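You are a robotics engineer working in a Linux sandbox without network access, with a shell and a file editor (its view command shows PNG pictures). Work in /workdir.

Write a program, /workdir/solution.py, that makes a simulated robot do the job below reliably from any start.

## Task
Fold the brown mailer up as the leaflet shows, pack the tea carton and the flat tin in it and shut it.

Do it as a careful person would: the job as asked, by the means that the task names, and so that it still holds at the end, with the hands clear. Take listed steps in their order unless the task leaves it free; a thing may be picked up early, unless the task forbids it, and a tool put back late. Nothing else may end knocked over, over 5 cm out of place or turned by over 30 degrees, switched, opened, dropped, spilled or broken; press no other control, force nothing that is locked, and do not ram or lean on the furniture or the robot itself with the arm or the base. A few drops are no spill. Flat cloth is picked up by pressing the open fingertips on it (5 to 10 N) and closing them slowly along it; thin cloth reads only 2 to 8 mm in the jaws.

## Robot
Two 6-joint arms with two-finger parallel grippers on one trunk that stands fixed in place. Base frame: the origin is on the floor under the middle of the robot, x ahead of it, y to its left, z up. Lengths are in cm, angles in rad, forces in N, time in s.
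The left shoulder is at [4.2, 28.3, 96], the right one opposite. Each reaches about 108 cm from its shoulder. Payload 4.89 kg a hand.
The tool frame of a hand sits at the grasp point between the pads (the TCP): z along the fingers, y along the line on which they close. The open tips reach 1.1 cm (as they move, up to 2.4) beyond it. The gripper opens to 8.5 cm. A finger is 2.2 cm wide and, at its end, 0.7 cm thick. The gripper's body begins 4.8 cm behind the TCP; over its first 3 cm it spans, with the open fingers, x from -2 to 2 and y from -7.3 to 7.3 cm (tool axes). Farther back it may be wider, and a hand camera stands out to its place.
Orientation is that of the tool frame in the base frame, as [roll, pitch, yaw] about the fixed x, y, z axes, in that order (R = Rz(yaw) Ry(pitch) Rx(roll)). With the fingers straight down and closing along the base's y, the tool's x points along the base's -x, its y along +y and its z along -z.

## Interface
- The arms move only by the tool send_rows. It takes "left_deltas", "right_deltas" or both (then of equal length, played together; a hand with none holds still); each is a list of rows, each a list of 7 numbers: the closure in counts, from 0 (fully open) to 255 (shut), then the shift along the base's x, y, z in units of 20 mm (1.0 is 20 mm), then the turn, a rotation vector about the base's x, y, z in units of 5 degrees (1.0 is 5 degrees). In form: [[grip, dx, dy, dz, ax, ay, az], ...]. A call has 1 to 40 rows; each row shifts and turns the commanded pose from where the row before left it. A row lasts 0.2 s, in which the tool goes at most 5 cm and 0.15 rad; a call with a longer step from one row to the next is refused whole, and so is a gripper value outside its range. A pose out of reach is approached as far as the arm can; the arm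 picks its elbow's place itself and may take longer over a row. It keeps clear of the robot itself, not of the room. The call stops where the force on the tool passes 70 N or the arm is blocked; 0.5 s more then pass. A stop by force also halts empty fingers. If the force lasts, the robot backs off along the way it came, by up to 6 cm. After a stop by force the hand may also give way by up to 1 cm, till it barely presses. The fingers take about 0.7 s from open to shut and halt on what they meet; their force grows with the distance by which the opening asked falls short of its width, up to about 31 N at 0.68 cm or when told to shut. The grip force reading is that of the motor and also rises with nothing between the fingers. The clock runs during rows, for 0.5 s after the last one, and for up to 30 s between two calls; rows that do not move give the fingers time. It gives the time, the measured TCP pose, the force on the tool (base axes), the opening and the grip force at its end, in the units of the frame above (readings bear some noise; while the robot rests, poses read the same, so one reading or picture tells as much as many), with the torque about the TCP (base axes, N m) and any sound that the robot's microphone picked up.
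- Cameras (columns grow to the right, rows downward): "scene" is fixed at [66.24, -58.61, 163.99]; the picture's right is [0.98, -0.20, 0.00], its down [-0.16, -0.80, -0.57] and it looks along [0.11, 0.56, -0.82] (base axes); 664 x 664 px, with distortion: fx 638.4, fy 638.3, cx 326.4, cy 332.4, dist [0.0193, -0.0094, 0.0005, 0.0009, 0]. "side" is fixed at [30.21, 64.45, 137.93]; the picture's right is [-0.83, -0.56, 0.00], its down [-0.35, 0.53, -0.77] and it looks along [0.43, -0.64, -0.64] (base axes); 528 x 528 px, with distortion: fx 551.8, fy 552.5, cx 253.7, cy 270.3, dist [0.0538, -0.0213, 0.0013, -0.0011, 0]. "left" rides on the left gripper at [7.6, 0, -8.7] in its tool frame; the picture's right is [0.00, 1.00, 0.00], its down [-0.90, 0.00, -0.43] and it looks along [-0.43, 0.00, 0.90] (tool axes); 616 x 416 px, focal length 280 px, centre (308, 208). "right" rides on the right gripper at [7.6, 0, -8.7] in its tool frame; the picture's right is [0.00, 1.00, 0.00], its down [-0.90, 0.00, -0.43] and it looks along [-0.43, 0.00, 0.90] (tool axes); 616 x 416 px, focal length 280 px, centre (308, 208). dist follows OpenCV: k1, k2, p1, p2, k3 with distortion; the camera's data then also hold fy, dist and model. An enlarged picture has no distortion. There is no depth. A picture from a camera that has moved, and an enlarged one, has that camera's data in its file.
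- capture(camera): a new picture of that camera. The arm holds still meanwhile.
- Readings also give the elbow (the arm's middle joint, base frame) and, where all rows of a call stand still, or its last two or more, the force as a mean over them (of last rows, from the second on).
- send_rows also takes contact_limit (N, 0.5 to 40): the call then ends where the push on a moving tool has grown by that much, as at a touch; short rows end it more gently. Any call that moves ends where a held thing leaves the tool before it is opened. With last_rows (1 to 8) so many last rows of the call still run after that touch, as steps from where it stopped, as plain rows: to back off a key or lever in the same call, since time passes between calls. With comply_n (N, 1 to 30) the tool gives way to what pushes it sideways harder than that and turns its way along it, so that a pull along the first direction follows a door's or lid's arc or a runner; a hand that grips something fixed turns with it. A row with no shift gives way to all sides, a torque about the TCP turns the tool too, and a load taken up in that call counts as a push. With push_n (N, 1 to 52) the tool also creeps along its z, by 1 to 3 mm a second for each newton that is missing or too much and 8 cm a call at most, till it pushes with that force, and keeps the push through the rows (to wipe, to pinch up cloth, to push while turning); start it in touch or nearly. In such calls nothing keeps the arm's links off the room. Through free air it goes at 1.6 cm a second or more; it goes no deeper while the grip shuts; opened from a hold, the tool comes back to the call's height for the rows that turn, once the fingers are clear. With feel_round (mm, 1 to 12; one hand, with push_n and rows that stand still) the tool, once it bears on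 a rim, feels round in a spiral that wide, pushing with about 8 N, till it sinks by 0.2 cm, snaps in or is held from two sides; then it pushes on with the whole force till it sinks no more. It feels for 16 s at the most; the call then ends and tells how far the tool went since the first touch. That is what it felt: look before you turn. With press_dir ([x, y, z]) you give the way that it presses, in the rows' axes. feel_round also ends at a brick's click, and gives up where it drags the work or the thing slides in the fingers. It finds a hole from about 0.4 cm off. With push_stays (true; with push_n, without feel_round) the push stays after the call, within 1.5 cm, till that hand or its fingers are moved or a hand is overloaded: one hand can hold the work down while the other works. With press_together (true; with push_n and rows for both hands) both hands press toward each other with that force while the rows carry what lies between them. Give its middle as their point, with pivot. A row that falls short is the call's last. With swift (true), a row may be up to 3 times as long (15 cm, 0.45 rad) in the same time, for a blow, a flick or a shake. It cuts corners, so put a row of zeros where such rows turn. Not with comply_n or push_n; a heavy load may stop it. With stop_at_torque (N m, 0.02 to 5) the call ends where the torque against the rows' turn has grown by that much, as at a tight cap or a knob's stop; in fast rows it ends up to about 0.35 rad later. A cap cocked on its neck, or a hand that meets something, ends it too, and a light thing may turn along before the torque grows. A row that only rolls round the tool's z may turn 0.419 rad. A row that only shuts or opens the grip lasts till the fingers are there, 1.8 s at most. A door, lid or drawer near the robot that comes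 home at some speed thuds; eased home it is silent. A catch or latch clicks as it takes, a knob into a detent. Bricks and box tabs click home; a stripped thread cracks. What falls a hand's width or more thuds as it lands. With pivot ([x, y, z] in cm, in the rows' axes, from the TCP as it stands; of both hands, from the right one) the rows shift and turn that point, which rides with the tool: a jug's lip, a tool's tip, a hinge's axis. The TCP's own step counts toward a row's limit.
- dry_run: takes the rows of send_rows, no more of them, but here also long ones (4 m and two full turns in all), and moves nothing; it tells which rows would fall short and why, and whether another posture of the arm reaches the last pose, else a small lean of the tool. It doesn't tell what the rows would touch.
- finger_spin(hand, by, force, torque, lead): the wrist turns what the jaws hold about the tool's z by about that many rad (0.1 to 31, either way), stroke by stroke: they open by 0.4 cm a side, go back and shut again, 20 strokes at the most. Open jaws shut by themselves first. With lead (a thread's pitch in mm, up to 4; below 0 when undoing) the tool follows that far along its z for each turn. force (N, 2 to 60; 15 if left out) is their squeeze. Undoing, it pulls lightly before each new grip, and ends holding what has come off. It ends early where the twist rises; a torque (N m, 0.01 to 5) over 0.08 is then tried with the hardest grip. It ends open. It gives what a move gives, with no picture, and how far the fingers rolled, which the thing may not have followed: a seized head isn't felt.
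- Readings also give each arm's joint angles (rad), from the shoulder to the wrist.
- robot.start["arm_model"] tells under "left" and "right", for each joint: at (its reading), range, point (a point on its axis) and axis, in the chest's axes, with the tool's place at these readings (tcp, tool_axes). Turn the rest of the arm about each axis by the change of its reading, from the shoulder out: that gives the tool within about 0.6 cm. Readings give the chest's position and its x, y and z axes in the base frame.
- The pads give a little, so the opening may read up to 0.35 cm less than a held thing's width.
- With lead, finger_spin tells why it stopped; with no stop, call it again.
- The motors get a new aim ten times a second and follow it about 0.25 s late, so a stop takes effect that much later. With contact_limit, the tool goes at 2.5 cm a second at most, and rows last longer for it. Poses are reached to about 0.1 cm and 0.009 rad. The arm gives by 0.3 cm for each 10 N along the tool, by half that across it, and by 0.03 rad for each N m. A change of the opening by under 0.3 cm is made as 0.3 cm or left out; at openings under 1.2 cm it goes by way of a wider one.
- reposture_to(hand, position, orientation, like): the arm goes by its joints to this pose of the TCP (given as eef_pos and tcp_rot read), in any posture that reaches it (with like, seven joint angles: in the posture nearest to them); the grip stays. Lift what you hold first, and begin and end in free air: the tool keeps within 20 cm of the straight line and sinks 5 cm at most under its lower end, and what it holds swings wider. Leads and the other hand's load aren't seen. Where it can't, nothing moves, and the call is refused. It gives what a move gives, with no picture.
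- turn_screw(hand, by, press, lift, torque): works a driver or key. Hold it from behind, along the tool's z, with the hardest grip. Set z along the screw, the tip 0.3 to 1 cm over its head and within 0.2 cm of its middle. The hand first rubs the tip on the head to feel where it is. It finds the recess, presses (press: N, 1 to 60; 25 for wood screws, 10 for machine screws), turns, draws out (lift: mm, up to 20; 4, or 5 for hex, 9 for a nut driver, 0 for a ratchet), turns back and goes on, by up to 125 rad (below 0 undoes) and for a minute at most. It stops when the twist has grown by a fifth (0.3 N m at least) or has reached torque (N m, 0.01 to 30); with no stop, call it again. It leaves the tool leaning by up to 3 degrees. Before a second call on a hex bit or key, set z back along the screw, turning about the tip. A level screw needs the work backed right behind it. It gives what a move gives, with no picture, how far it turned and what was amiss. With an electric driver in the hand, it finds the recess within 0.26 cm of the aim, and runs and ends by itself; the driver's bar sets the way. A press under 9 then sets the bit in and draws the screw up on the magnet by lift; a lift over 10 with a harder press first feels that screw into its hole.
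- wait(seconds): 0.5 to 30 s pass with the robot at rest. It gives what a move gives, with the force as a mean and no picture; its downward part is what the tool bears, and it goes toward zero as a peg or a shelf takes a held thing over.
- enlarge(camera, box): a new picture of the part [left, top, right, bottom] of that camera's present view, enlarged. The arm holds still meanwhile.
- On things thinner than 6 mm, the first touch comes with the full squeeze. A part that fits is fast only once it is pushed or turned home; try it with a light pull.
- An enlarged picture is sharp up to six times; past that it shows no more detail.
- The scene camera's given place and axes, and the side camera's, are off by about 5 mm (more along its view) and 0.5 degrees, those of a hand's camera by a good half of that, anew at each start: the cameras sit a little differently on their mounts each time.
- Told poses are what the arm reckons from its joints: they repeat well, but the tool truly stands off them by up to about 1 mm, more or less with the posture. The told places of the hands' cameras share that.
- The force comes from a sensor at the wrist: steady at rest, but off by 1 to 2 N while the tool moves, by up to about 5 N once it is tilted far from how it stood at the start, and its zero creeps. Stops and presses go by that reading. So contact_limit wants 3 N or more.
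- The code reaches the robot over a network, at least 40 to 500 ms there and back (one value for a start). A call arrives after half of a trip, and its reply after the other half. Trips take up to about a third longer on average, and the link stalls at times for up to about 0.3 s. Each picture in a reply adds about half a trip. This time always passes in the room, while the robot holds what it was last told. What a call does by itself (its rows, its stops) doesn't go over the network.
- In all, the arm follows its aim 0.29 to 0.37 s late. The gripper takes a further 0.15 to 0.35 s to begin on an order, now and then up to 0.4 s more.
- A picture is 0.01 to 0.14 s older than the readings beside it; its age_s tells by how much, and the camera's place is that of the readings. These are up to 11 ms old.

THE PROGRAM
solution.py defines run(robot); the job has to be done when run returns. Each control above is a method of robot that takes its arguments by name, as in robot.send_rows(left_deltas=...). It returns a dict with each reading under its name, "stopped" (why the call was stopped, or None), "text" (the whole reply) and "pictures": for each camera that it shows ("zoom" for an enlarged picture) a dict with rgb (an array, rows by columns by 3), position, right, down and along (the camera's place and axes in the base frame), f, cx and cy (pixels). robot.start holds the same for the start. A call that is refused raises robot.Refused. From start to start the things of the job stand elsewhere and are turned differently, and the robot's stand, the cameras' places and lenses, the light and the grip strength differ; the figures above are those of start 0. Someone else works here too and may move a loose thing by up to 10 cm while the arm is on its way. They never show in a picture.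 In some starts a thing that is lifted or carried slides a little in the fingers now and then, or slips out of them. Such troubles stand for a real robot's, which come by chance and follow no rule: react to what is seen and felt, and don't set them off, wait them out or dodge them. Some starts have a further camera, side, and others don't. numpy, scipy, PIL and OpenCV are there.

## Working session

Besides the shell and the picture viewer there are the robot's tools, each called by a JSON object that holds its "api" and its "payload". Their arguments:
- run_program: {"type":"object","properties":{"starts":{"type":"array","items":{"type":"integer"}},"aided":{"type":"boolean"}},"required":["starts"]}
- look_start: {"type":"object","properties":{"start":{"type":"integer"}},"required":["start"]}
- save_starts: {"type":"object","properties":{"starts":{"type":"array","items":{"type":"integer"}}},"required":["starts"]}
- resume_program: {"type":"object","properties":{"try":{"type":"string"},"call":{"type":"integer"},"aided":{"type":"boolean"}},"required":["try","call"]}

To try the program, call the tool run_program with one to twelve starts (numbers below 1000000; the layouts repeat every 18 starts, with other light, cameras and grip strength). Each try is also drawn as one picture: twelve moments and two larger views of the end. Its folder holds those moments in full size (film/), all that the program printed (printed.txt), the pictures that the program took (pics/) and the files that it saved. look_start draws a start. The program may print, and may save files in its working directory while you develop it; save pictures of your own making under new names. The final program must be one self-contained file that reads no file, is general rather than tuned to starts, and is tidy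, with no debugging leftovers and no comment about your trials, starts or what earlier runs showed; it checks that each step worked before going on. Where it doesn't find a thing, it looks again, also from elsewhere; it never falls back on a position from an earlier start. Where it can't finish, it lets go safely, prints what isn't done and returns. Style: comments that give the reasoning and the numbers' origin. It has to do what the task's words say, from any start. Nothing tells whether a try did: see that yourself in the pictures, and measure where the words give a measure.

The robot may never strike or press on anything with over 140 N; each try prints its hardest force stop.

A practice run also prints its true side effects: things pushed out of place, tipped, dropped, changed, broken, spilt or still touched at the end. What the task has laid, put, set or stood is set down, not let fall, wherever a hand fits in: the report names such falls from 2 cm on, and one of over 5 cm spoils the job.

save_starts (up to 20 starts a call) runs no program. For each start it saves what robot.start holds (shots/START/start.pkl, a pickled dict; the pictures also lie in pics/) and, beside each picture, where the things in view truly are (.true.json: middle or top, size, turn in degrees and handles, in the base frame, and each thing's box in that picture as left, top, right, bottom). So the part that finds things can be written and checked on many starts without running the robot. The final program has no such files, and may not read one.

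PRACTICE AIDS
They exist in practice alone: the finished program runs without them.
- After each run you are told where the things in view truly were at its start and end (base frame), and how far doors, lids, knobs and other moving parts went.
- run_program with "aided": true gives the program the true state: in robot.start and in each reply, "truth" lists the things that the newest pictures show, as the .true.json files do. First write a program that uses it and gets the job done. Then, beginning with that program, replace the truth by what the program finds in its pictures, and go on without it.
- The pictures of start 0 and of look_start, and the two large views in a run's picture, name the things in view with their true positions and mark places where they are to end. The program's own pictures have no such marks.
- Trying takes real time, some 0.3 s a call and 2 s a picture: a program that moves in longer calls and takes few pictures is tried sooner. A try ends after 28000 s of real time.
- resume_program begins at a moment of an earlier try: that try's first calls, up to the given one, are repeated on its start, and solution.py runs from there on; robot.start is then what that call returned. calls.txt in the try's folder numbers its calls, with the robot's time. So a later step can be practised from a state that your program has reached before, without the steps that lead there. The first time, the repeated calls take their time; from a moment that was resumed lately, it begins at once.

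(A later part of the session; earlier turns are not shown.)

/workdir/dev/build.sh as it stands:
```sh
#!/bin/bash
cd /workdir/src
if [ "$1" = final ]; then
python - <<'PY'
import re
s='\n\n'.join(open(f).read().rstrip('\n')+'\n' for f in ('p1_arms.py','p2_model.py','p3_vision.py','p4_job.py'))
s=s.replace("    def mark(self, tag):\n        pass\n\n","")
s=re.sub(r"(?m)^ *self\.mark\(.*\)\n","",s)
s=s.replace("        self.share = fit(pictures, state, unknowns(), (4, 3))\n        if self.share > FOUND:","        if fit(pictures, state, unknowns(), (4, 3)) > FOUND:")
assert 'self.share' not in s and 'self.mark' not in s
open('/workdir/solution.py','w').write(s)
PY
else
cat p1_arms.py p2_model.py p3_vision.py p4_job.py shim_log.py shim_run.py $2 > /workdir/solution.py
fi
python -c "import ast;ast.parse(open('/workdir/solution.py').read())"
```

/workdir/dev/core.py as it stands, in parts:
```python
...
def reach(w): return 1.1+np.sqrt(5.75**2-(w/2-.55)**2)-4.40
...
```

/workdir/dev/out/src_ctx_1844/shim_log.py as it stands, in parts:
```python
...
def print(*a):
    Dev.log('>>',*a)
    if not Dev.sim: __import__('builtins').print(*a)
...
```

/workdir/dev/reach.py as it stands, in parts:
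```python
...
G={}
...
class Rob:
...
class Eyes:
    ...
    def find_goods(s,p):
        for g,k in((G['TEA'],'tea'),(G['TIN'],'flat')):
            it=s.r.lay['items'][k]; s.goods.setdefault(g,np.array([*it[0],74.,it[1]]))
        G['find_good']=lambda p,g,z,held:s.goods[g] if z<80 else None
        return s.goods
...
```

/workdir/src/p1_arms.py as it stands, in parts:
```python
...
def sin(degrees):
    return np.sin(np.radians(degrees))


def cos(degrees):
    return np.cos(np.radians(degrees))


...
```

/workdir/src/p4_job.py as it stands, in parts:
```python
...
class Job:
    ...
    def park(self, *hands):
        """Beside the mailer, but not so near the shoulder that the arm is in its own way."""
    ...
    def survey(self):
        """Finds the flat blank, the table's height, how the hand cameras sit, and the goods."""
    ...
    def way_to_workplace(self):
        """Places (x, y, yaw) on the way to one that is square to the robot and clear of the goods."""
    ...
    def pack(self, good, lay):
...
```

```bash
cd /workdir; cat dev/arms.py; grep -n "def dry_run" -A18 dev/sim.py; cat dev/lay.py | head -40
```

```text
"""UR5e kinematics from arm_model, with rough capsules."""
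import numpy as np
from scipy.spatial.transform import Rotation as Rot
H=('left','right'); J=[0,1,3,4,5,6]
def rodr(a,t):
    K=np.array([[0,-a[2],a[1]],[a[2],0,-a[0]],[-a[1],a[0],0]]); return np.eye(3)+np.sin(t)*K+(1-np.cos(t))*K@K
def segdist(A,B):
    t=np.linspace(0,1,9)[:,None]; P=A[0]+t*(A[1]-A[0]); d=B[1]-B[0]; k=np.clip((P-B[0])@d/(d@d+1e-9),0,1)[:,None]
    return np.linalg.norm(P-B[0]-k*d,axis=1).min()-A[2]-B[2]
class Arms:
    margin=0
    def __init__(s,st):
        s.M={}; s.q={}; s.least={}
        for h in H:
            m=st['arm_model'][h]; ax=np.array(m['axis'])[J]; ax/=np.linalg.norm(ax,axis=1)[:,None]
            s.M[h]=dict(at=np.array(m['at'])[J],rng=np.array(m['range'])[J],pt=np.array(m['point'])[J]+[0,0,96],ax=ax,tcp=np.array(m['tcp'])+[0,0,96],R=Rot.from_matrix(np.array(m['tool_axes']).T).as_matrix()); s.q[h]=s.M[h]['at'].copy()
    def q7(s,h): return np.insert(s.q[h],2,0).round(3)
    def fk(s,h,q):
        m=s.M[h]; R=np.eye(3); t=np.zeros(3); P=[];A=[]
        for i in range(6):
            p=R@m['pt'][i]+t; a=R@m['ax'][i]; P.append(p); A.append(a); Q=rodr(a,q[i]-m['at'][i]); R=Q@R; t=Q@(t-p)+p
        return R@m['tcp']+t,R@m['R'],np.array(P),np.array(A)
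    def ik(s,h,p,R,q):
        for i in range(30):
            c,Rc,P,A=s.fk(h,q); e=np.r_[(p-c)/30,Rot.from_matrix(R@Rc.T).as_rotvec()]
            if np.abs(e).max()<3e-4: return q,True
            Jm=np.r_[np.cross(A,c-P).T/30,A.T]; d=np.linalg.solve(Jm.T@Jm+1e-4*np.eye(6),Jm.T@e); q=q+d*min(1,.4/np.abs(d).max())
        return q,False
    def caps(s,h,q,w=8.5):
        c,R,P,A=s.fk(h,q); n=P[1]-P[0]; n/=np.linalg.norm(n); T=lambda *x:c+R@np.array(x); d=P[5]-P[4]; d/=np.linalg.norm(d)
        k=P[4]-P[3]; k/=np.linalg.norm(k); y=5.8+w*.1
        return dict(upper=(P[1],P[2]+n*13.1,6),elbow=(P[2]-n*2,P[2]+n*15,6),fore=(P[2],P[3],4.5),w1=(P[3]-k*2,P[4],4.2),w2=(P[4]-d*2.5,P[5],4.2),w3=(P[5]-R[:,2]*2.5,T(0,0,-11.5),4.0),
            link=(T(0,-y+1.2,-6.5),T(0,y-1.2,-6.5),2.0),fa=(T(0,w/2+.5,1),T(0,y-1.2,-6),1.3),fb=(T(0,-w/2-.5,1),T(0,-y+1.2,-6),1.3),cam=(T(-3.5,0,-10.2),T(8,0,-10.2),2.2))
    def step(s,poses,w):
        out=[]; C={}
        for h in H:
            q,ok=s.ik(h,*poses[h],s.q[h]); r=s.M[h]['rng']
            if not ok: out.append((h+' reach',q.round(2)))
            for i in np.where((q<r[:,0]+.03)|(q>r[:,1]-.03))[0]: out.append((f'{h} limit {i}',q.round(2)))
            if abs(np.sin(q[4]))<.25: out.append((h+' singular',q.round(2)))
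            s.q[h]=q; C[h]=c=s.caps(h,q,w[h]); _,_,P,_=s.fk(h,q); sy=42 if h=='left' else -42
            d=np.linalg.norm(P[3]-[6,sy,min(P[3][2],96)])-15.3
            if d<s.margin: out.append((f'n {h} pedestal',round(d,1)))
            d=np.hypot(P[5][0]-6,P[5][1]-sy)-24
            if d<s.margin: out.append((f'n {h} upper',round(d,1)))
            for k in('w1','w2','w3','cam','fore'):
                if min(c[k][0][2],c[k][1][2])-c[k][2]<74.5: out.append((f'{h} {k} table',))
            for a in('upper','fore','elbow'):
                for b in('w3','cam','link'):
                    if segdist(c[b],c[a])<1: out.append((f'{h} self {a} {b}',))
        for a,A in C['left'].items():
            for b,B in C['right'].items():
                if np.linalg.norm(A[0]+A[1]-B[0]-B[1])<90:
                    d=min(segdist(A,B),segdist(B,A)) if np.linalg.norm(A[0]+A[1]-B[0]-B[1])<60 else segdist(A,B)
                    if d<1.5: out.append((f'near {a} {b}',round(d,1)))
        return out
212:    def dry_run(s,left_deltas=None,right_deltas=None):
213-        import copy
214-        rows={h:np.array(r,float) for h,r in zip(H,(left_deltas,right_deltas)) if r is not None}; A=copy.deepcopy(s.arms); A.margin=0; cmd=dict(s.cmd); bad=[]
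215-        for i in range(len(next(iter(rows.values())))):
216-            for k in range(8):
217-                for h,r in rows.items():
218-                    p,R=cmd[h]; cmd[h]=(p+r[i,1:4]*2/8,Rot.from_rotvec(np.radians(r[i,4:]*5/8))*R)
219-                bad+=A.step({h:(p,R.as_matrix()) for h,(p,R) in cmd.items()},{h:s.width(h) for h in H})
220-        if bad: print('   dry run:',bad[0])
221-        return dict(text='would fall short' if bad else 'every row is in reach')
222-    def wait(s,seconds):
223-        for h in H: s.aim(h,*s.cmd[h],1)
224-        s.run(100)
225-        for h in H: s.aim(h,*s.cmd[h],.3)
226-        s.crease(3*(1-np.exp(-max(0,seconds-1.3)/3))); s.run(30); return s.reply()
227-    def contacts(s,least=.2):
228-        o={}; f=np.zeros(6)
229-        for i,c in enumerate(s.d.contact):
230-            mujoco.mj_contactForce(s.m,s.d,i,f); k=tuple(s.m.body(s.m.geom_bodyid[g]).name for g in c.geom); o[k]=o.get(k,0)+f[0]
LAY=[(70.8,-8.4),(55.7,5.3),(38.3,-9.6),(37.3,-9.6),(54.2,1.5),(37.6,-1),(55,-3.1),(37.8,2.3),(59.3,-.6),(34.8,-1.6),(44.9,-6.5),(58.9,-9.8),(34.8,2.5),(37.8,-13.1),(60.4,-.8),(60.3,-3),(35,-14.7),(39.4,-8.7)]
def lay(g): return int(np.argmin(np.linalg.norm(np.array(LAY)-g.O[:2],axis=1)))
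```

```bash
cd /workdir/dev; cat > reach2.py <<'EOF'
"""goods moved by 10 cm: python reach2.py layouts"""
import sys; sys.argv=sys.argv[:2]+['1.0']
from reach import *
import reach
Job=G['Job']; _p=Job.push_off
def po(s,g):
    _p(s,g); q=s.eyes.goods[g]; q[0]+=max(8,44-q[0]); s.pushed=True
Job.push_off=po
msgs=[]; G['print']=lambda *a:msgs.append(a[0])
Eyes.is_packed=lambda s,p,g: not (msgs and msgs[-1].startswith('lay') and not msgs.append('retry'))
Job.way_to_workplace=reach._w
for n in eval(sys.argv[1]):
    r0=Rob(n); j=Job(r0); j.survey(); e=j.way_to_workplace()[-1]
    print(n,e,{g.name:q.round(0) for g,q in j.eyes.goods.items()})
    for a in range(0,360,45):
        r=Rob(n); j=Job(r); j.eyes.find_goods(0); j.state.update(x=e[0],y=e[1],yaw=0,z=74.); msgs.clear()
        for g,q in j.eyes.goods.items(): q[:2]+=10*np.array([np.cos(np.radians(a)),np.sin(np.radians(a))])
        j.park('left','right'); r.seen={}
        try: j.pack(G['TEA'],j.lay_tea); j.pack(G['TIN'],j.lay_tin)
        except G['Trouble'] as t: msgs.append('FAIL '+str(t))
        o={}
        for (wh,k),v in r.seen.items(): o.setdefault(wh,[]).append(f'{k} {v:.1f}')
        if msgs or o: print('  ',a,[m for m in msgs if m!='retry'],o)
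EOF
(python reach2.py "range(0,9)" > out/ra.txt 2>&1 &) ; timeout 560 python reach2.py "range(9,18)" > out/rb.txt 2>&1; sleep 10; cut -c1-330 out/ra.txt out/rb.txt
```

```text
0 [65.3  0.   0. ] {'tea carton': array([ 76.,  32.,  74., 114.]), 'flat tin': array([  73.,  -36.,   74., -150.])}
1 [52.2  1.   0. ] {'tea carton': array([61., 35., 74., 41.]), 'flat tin': array([ 60., -31.,  74., 139.])}
2 [46.8 -5.   0. ] {'tea carton': array([ 42.,  28.,  74., 133.]), 'flat tin': array([  37.,  -35.,   74., -169.])}
   90 [] {'lay_tea/fetch:633': ['n left pedestal 0.8'], 'lay_tea/fetch:637': ['n left pedestal 0.7'], 'lay_tea/fetch:638': ['n left pedestal 0.7']}
   dry run: ('n left upper', np.float64(-0.4))
   dry run: ('left limit 5', array([-0.17,  0.21,  1.92,  1.84,  1.55, -3.06]))
   dry run: ('n right pedestal', np.float64(-0.4))
   dry run: ('right limit 5', array([ 0.02,  0.08,  2.12,  2.12,  1.57, -3.07]))
   dry run: ('n left pedestal', np.float64(-0.3))
   dry run: ('left limit 5', array([ 0.01,  0.26,  1.86,  1.82,  1.56, -3.1 ]))
   dry run: ('n right upper', np.float64(-0.6))
   dry run: ('right limit 5', array([-0.14,  0.04,  2.16,  2.13,  1.57, -3.11]))
   dry run: ('n right upper', np.float64(-1.0))
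   dry run: ('n right upper', np.float64(-0.6))
   dry run: ('right limit 5', array([-0.14,  0.04,  2.16,  2.13,  1.57, -3.09]))
   dry run: ('n right upper', np.float64(-1.0))
   dry run: ('n right upper', np.float64(-0.6))
   dry run: ('right limit 5', array([-0.14,  0.04,  2.16,  2.13,  1.57, -3.13]))
   dry run: ('n right upper', np.float64(-1.0))
   180 ['lay_tin: the flat tin lay out of reach'] {'fetch/push_off:592': ['n right upper 0.8'], 'fetch/push_off:593': ['n right upper 0.8']}
   dry run: ('n left pedestal', np.float64(-0.2))
   dry run: ('left limit 5', array([ 0.16,  0.31,  1.79,  1.8 ,  1.55, -3.06]))
   dry run: ('n right upper', np.float64(-1.6))
   dry run: ('right limit 5', array([-0.31,  0.02,  2.18,  2.13,  1.56, -3.04]))
   dry run: ('n right pedestal', np.float64(-0.2))
   dry run: ('n right upper', np.float64(-1.6))
   dry run: ('right limit 5', array([-0.31,  0.02,  2.18,  2.13,  1.57, -3.06]))
   dry run: ('n right pedestal', np.float64(-0.3))
   dry run: ('n right upper', np.float64(-1.6))
   dry run: ('right limit 5', array([-0.31,  0.02,  2.18,  2.13,  1.57, -3.07]))
   dry run: ('n right pedestal', np.float64(-0.1))
   225 ['lay_tin: the flat tin lay out of reach'] {}
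   270 [] {'lay_tin/fetch:637': ['n right pedestal 1.0'], 'lay_tin/fetch:638': ['n right pedestal 1.0']}
3 [45.8 -8.   0. ] {'tea carton': array([ 41.,  25.,  74., 154.]), 'flat tin': array([  42.,  -42.,   74., -111.])}
   dry run: ('n left pedestal', np.float64(-0.1))
   dry run: ('left limit 5', array([-0.17,  0.22,  1.91,  1.84,  1.54, -3.04]))
   dry run: ('n left pedestal', np.float64(-1.3))
   dry run: ('left limit 5', array([-0.1 ,  0.23,  1.9 ,  1.83,  1.54, -3.06]))
   dry run: ('n left pedestal', np.float64(-1.4))
   dry run: ('left limit 5', array([ 0.07,  0.28,  1.84,  1.82,  1.55, -3.07]))
   dry run: ('n right pedestal', np.float64(-0.4))
   dry run: ('n right pedestal', np.float64(-0.1))
   dry run: ('right limit 5', array([-0.33,  0.02,  2.18,  2.13,  1.57, -3.08]))
   dry run: ('n right pedestal', np.float64(-0.1))
   dry run: ('n right pedestal', np.float64(-0.0))
   dry run: ('right limit 5', array([-0.33,  0.02,  2.18,  2.13,  1.57, -3.07]))
   dry run: ('n right pedestal', np.float64(-0.1))
   dry run: ('n right pedestal', np.float64(-0.3))
   dry run: ('right limit 5', array([-0.33,  0.02,  2.18,  2.13,  1.56, -3.03]))
   180 ['lay_tin: the flat tin lay out of reach'] {}
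   dry run: ('n left pedestal', np.float64(-0.2))
   dry run: ('left limit 5', array([ 0.23,  0.34,  1.74,  1.79,  1.56, -3.09]))
   dry run: ('left limit 5', array([0.34, 0.2 , 2.03, 1.93, 1.6 , 3.04]))
   dry run: ('n left pedestal', np.float64(-0.2))
   dry run: ('left limit 5', array([ 0.21,  0.34,  1.75,  1.79,  1.54, -3.03]))
4 [51.7 -1.   0. ] {'tea carton': array([ 56.,  32.,  74., -52.]), 'flat tin': array([  56.,  -33.,   74., -126.])}
5 [46.1  0.   0. ] {'tea carton': array([38., 33., 74., 33.]), 'flat tin': array([ 42., -41.,  74.,  17.])}
   dry run: ('n left pedestal', np.float64(-0.9))
   dry run: ('left limit 5', array([-0.46,  0.05,  2.2 ,  1.96,  1.54, -3.03]))
   dry run: ('left limit 5', array([-0.31,  0.21,  1.92,  1.84,  1.6 ,  3.03]))
   dry run: ('n left pedestal', np.float64(-0.1))
   dry run: ('left limit 5', array([-0.36,  0.2 ,  1.93,  1.84,  1.54, -3.05]))
   dry run: ('left limit 5', array([-0.31,  0.21,  1.92,  1.84,  1.6 ,  3.04]))
   dry run: ('n left pedestal', np.float64(-0.2))
   dry run: ('n left pedestal', np.float64(-1.2))
   dry run: ('left limit 5', array([-0.46, -0.09,  2.34,  1.96,  1.54, -3.03]))
   dry run: ('left limit 5', array([-0.24,  0.21,  1.92,  1.84,  1.6 ,  3.03]))
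   dry run: ('n left pedestal', np.float64(-0.0))
   dry run: ('left limit 5', array([-0.34,  0.11,  2.07,  1.89,  1.54, -3.03]))
   dry run: ('left limit 5', array([-0.26,  0.21,  1.92,  1.84,  1.59,  3.09]))
   dry run: ('n left pedestal', np.float64(-0.2))
   135 [] {'lay_tin/fetch:633': ['n right pedestal 0.4'], 'lay_tin/fetch:637': ['n right pedestal 0.3'], 'lay_tin/fetch:638': ['n right pedestal 0.3'], 'lay_tin/fetch:645': ['n right pedestal 0.8']}
   dry run: ('n left pedestal', np.float64(-1.4))
   dry run: ('n right pedestal', np.float64(-0.5))
   dry run: ('right limit 5', array([-0.29,  0.02,  2.18,  2.13,  1.56, -3.03]))
   180 [] {'lay_tin/fetch:633': ['n right pedestal 0.3'], 'lay_tin/fetch:637': ['n right pedestal 0.2'], 'lay_tin/fetch:638': ['n right pedestal 0.2'], 'lay_tin/fetch:645': ['n right pedestal 0.8']}
   dry run: ('n left pedestal', np.float64(-0.1))
   dry run: ('n right pedestal', np.float64(-0.0))
   dry run: ('right limit 5', array([-0.45,  0.03,  2.17,  2.13,  1.57, -3.06]))
6 [52.5 -1.   0. ] {'tea carton': array([ 54.,  32.,  74., -70.]), 'flat tin': array([ 56., -34.,  74.,  18.])}
7 [46.3  0.   0. ] {'tea carton': array([ 42.,  31.,  74., -50.]), 'flat tin': array([  40.,  -30.,   74., -163.])}
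   dry run: ('n left upper', np.float64(-0.4))
   dry run: ('n left pedestal', np.float64(-0.1))
   dry run: ('n right pedestal', np.float64(-0.5))
   dry run: ('right limit 5', array([-0.02,  0.06,  2.13,  2.12,  1.57, -3.08]))
   dry run: ('n left pedestal', np.float64(-0.2))
   dry run: ('n right pedestal', np.float64(-0.1))
   dry run: ('right limit 5', array([-0.19,  0.03,  2.17,  2.13,  1.56, -3.06]))
8 [53.8 -2.   0. ] {'tea carton': array([ 58.,  32.,  74., -64.]), 'flat tin': array([ 62., -36.,  74., 155.])}
9 [43.3  3.   0. ] {'tea carton': array([ 34.,  35.,  74., -79.]), 'flat tin': array([ 38., -28.,  74.,  96.])}
   dry run: ('n left upper', np.float64(-0.1))
   dry run: ('n left pedestal', np.float64(-0.2))
   dry run: ('left limit 5', array([-0.35,  0.2 ,  1.94,  1.84,  1.54, -3.05]))
   dry run: ('n left upper', np.float64(-1.7))
   dry run: ('n left upper', np.float64(-0.8))
   dry run: ('left limit 5', array([-0.34,  0.2 ,  1.94,  1.84,  1.55, -3.06]))
   dry run: ('n left upper', np.float64(-1.1))
   dry run: ('n left pedestal', np.float64(-0.0))
   dry run: ('left limit 5', array([-0.34,  0.2 ,  1.94,  1.84,  1.55, -3.06]))
   135 ['lay_tea: the tea carton lay out of reach'] {'pack/locate:243': ['n left upper -0.7'], 'lay_tea/hold:141': ['n left upper -0.7'], 'lay_tea/hold:142': ['n left upper -0.7'], 'lay_tea/hold:144': ['n left upper -0.7'], 'fetch/push_off:592': ['n left upper 0.8']}
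   dry run: ('n left upper', np.float64(-1.0))
   dry run: ('n left pedestal', np.float64(-0.2))
   dry run: ('left limit 5', array([-0.17,  0.21,  1.92,  1.84,  1.55, -3.07]))
   dry run: ('n left upper', np.float64(-3.1))
   dry run: ('n left upper', np.float64(-0.2))
   dry run: ('left limit 5', array([-0.17,  0.22,  1.91,  1.83,  1.55, -3.09]))
   dry run: ('n left upper', np.float64(-1.9))
   dry run: ('n right pedestal', np.float64(-0.3))
   dry run: ('n right pedestal', np.float64(-0.4))
   dry run: ('right limit 5', array([ 0.01,  0.07,  2.12,  2.12,  1.57, -3.1 ]))
   dry run: ('n right pedestal', np.float64(-0.1))
   dry run: ('n right pedestal', np.float64(-0.1))
   dry run: ('right limit 5', array([ 0.01,  0.07,  2.12,  2.12,  1.56, -3.05]))
   dry run: ('n right pedestal', np.float64(-0.5))
   dry run: ('n right pedestal', np.float64(-0.1))
   dry run: ('right limit 5', array([ 0.01,  0.07,  2.12,  2.12,  1.56, -3.04]))
   180 ['lay_tin: the flat tin lay out of reach'] {'pack/locate:243': ['n left upper -0.9'], 'lay_tea/hold:141': ['n left upper -0.9'], 'lay_tea/hold:142': ['n left upper -0.9'], 'lay_tea/hold:144': ['n left upper -0.9'], 'lay_tea/fetch:630': ['n left upper 0.7'], 'lay_tea/fetch:633': ['n left pedestal 0.1'], 'lay_tea/fetch:637'
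   dry run: ('n left upper', np.float64(-0.7))
   dry run: ('n right pedestal', np.float64(-0.5))
   dry run: ('n right pedestal', np.float64(-0.3))
   dry run: ('right limit 5', array([-0.16,  0.03,  2.16,  2.13,  1.56, -3.05]))
   dry run: ('n right pedestal', np.float64(-0.3))
   dry run: ('n right pedestal', np.float64(-0.5))
   dry run: ('right limit 5', array([-0.15,  0.03,  2.16,  2.13,  1.57, -3.1 ]))
   dry run: ('n right pedestal', np.float64(-0.2))
   dry run: ('n right pedestal', np.float64(-0.0))
   dry run: ('right limit 5', array([-0.16,  0.04,  2.16,  2.13,  1.57, -3.1 ]))
   225 ['lay_tin: the flat tin lay out of reach'] {}
   dry run: ('n left pedestal', np.float64(-0.2))
10 [53.4 -2.   0. ] {'tea carton': array([ 43.,  30.,  74., -48.]), 'flat tin': array([  47.,  -35.,   74., -121.])}
   dry run: ('n left pedestal', np.float64(-0.3))
   dry run: ('left limit 5', array([-0.2 ,  0.21,  1.92,  1.83,  1.56, -3.1 ]))
   dry run: ('n left pedestal', np.float64(-1.4))
   dry run: ('left limit 5', array([-0.04,  0.24,  1.88,  1.83,  1.54, -3.06]))
   dry run: ('n left pedestal', np.float64(-0.1))
   dry run: ('left limit 5', array([ 0.13,  0.3 ,  1.8 ,  1.81,  1.56, -3.1 ]))
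11 [55.4  0.   0. ] {'tea carton': array([68., 34., 74., 32.]), 'flat tin': array([ 63., -38.,  74.,  90.])}
12 [43.3  2.   0. ] {'tea carton': array([ 39.,  35.,  74., -67.]), 'flat tin': array([ 36., -30.,  74., -66.])}
   dry run: ('n left pedestal', np.float64(-0.6))
   dry run: ('n left upper', np.float64(-1.4))
   dry run: ('n right upper', np.float64(-0.2))
   dry run: ('n right pedestal', np.float64(-0.5))
   dry run: ('right limit 5', array([-0.03,  0.06,  2.13,  2.12,  1.56, -3.06]))
   dry run: ('n right upper', np.float64(-0.1))
   dry run: ('n right upper', np.float64(-0.1))
   dry run: ('right limit 5', array([-0.02,  0.06,  2.13,  2.12,  1.57, -3.11]))
   dry run: ('n right upper', np.float64(-0.4))
   dry run: ('n right pedestal', np.float64(-0.3))
   dry run: ('right limit 5', array([-0.02,  0.06,  2.13,  2.12,  1.57, -3.11]))
   180 ['lay_tin: the flat tin lay out of reach'] {}
   dry run: ('n left pedestal', np.float64(-0.3))
   dry run: ('n right pedestal', np.float64(-0.5))
   dry run: ('n right upper', np.float64(-0.3))
   dry run: ('right limit 5', array([-0.19,  0.03,  2.17,  2.13,  1.57, -3.11]))
   dry run: ('n right pedestal', np.float64(-0.2))
   dry run: ('n right upper', np.float64(-0.4))
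   dry run: ('right limit 5', array([-0.2 ,  0.03,  2.17,  2.13,  1.56, -3.04]))
   dry run: ('n right pedestal', np.float64(-0.0))
   dry run: ('n right upper', np.float64(-0.1))
   dry run: ('right limit 5', array([-0.19,  0.03,  2.17,  2.13,  1.56, -3.06]))
   225 ['lay_tin: the flat tin lay out of reach'] {}
13 [46.3 -5.   0. ] {'tea carton': array([ 37.,  27.,  74., -23.]), 'flat tin': array([ 43., -38.,  74.,  48.])}
   dry run: ('n left pedestal', np.float64(-0.1))
   dry run: ('left limit 5', array([-0.16,  0.22,  1.91,  1.83,  1.55, -3.08]))
   dry run: ('n left pedestal', np.float64(-0.2))
   dry run: ('left limit 5', array([-0.23,  0.21,  1.92,  1.84,  1.55, -3.06]))
   dry run: ('n left pedestal', np.float64(-0.2))
   dry run: ('left limit 5', array([-0.16,  0.22,  1.91,  1.83,  1.55, -3.08]))
   dry run: ('n left pedestal', np.float64(-0.4))
   dry run: ('left limit 5', array([ 0.01,  0.26,  1.86,  1.82,  1.55, -3.09]))
   dry run: ('n right pedestal', np.float64(-0.5))
   dry run: ('right limit 5', array([-0.23,  0.02,  2.17,  2.13,  1.56, -3.03]))
   dry run: ('n left pedestal', np.float64(-0.0))
   dry run: ('left limit 5', array([ 0.16,  0.31,  1.79,  1.8 ,  1.54, -3.03]))
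   dry run: ('left limit 5', array([0.28, 0.14, 2.08, 1.93, 1.61, 3.03]))
   dry run: ('n left pedestal', np.float64(-0.3))
   dry run: ('left limit 5', array([ 0.16,  0.31,  1.79,  1.8 ,  1.54, -3.04]))
14 [53.9  0.   0. ] {'tea carton': array([  62.,   37.,   74., -163.]), 'flat tin': array([ 63., -33.,  74., 107.])}
15 [56.8  0.   0. ] {'tea carton': array([  66.,   35.,   74., -158.]), 'flat tin': array([ 62., -36.,  74., 176.])}
16 [43.5 -9.   0. ] {'tea carton': array([  36.,   18.,   74., -174.]), 'flat tin': array([ 37., -38.,  74., -74.])}
   dry run: ('n left pedestal', np.float64(-0.1))
   dry run: ('left limit 5', array([-0.02,  0.25,  1.87,  1.82,  1.55, -3.06]))
   dry run: ('left limit 5', array([0.03, 0.26, 1.86, 1.82, 1.6 , 3.05]))
   dry run: ('n left pedestal', np.float64(-0.8))
   dry run: ('left limit 5', array([-0.01,  0.25,  1.87,  1.82,  1.55, -3.07]))
   dry run: ('left limit 5', array([0.03, 0.26, 1.86, 1.82, 1.6 , 3.04]))
   dry run: ('n left pedestal', np.float64(-0.2))
   dry run: ('n left pedestal', np.float64(-0.7))
   dry run: ('n right pedestal', np.float64(-0.5))
   dry run: ('n right pedestal', np.float64(-0.3))
   dry run: ('right limit 5', array([-0.07,  0.05,  2.14,  2.13,  1.56, -3.04]))
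   dry run: ('n right pedestal', np.float64(-0.3))
   dry run: ('n right pedestal', np.float64(-0.1))
   dry run: ('right limit 5', array([-0.07,  0.05,  2.14,  2.12,  1.57, -3.09]))
   dry run: ('n right pedestal', np.float64(-0.2))
   dry run: ('n right pedestal', np.float64(-0.1))
   dry run: ('right limit 5', array([-0.07,  0.05,  2.14,  2.12,  1.57, -3.09]))
   135 ['lay_tin: the flat tin lay out of reach'] {}
   dry run: ('n left pedestal', np.float64(-0.2))
   dry run: ('n right upper', np.float64(-0.1))
   dry run: ('n right upper', np.float64(-0.4))
   dry run: ('right limit 5', array([-0.23,  0.02,  2.17,  2.13,  1.57, -3.09]))
   dry run: ('n right upper', np.float64(-2.7))
   dry run: ('n right upper', np.float64(-0.5))
   dry run: ('right limit 5', array([-0.24,  0.02,  2.17,  2.13,  1.56, -3.03]))
   dry run: ('n right upper', np.float64(-0.2))
   dry run: ('n right upper', np.float64(-0.2))
   dry run: ('right limit 5', array([-0.24,  0.02,  2.17,  2.13,  1.56, -3.04]))
   180 ['lay_tin: the flat tin lay out of reach'] {'pack/locate:243': ['n right upper -0.3'], 'fetch/push_off:592': ['n right upper 1.0'], 'fetch/push_off:593': ['n right upper 1.0']}
   dry run: ('n right pedestal', np.float64(-0.1))
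   dry run: ('n right upper', np.float64(-0.6))
   dry run: ('right limit 5', array([-0.4 ,  0.02,  2.17,  2.13,  1.56, -3.03]))
   dry run: ('n right pedestal', np.float64(-0.5))
   dry run: ('n right upper', np.float64(-0.7))
   dry run: ('right limit 5', array([-0.4 ,  0.02,  2.17,  2.13,  1.57, -3.07]))
   dry run: ('n right pedestal', np.float64(-0.3))
   dry run: ('n right upper', np.float64(-0.4))
   dry run: ('right limit 5', array([-0.4 ,  0.02,  2.17,  2.13,  1.57, -3.1 ]))
   225 ['lay_tin: the flat tin lay out of reach'] {}
17 [47.9 -8.   0. ] {'tea carton': array([40., 21., 74., -5.]), 'flat tin': array([  43.,  -38.,   74., -167.])}
   dry run: ('n left pedestal', np.float64(-0.1))
   dry run: ('left limit 5', array([-0.08,  0.23,  1.89,  1.83,  1.55, -3.08]))
   dry run: ('left limit 5', array([-0.03,  0.25,  1.87,  1.83,  1.61,  3.03]))
   dry run: ('n left pedestal', np.float64(-0.1))
   dry run: ('left limit 5', array([-0.08,  0.23,  1.9 ,  1.83,  1.55, -3.07]))
   dry run: ('n left pedestal', np.float64(-1.1))
   dry run: ('left limit 5', array([-0.02,  0.24,  1.88,  1.83,  1.54, -3.03]))
   dry run: ('left limit 5', array([0.02, 0.26, 1.85, 1.82, 1.59, 3.08]))
   dry run: ('n left pedestal', np.float64(-1.4))
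   dry run: ('left limit 5', array([ 0.  ,  0.25,  1.87,  1.82,  1.56, -3.11]))
   dry run: ('n left pedestal', np.float64(-0.2))
   dry run: ('left limit 5', array([ 0.15,  0.31,  1.79,  1.8 ,  1.55, -3.08]))
   dry run: ('left limit 5', array([0.19, 0.32, 1.78, 1.8 , 1.61, 3.03]))
   dry run: ('n left pedestal', np.float64(-1.0))
   dry run: ('left limit 5', array([ 0.15,  0.31,  1.79,  1.8 ,  1.55, -3.08]))
   dry run: ('left limit 5', array([0.17, 0.32, 1.78, 1.8 , 1.58, 3.11]))
   dry run: ('n left pedestal', np.float64(-0.2))
   dry run: ('n right pedestal', np.float64(-0.3))
   dry run: ('right limit 5', array([-0.23,  0.02,  2.17,  2.13,  1.57, -3.11]))
   225 [] {'lay_tin/fetch:633': ['n right pedestal 0.5'], 'lay_tin/fetch:637': ['n right pedestal 0.4'], 'lay_tin/fetch:638': ['n right pedestal 0.4'], 'lay_tin/fetch:645': ['n right pedestal 0.9']}
```

```bash
cd /workdir; dev/build.sh
```

```text
(no output)
```

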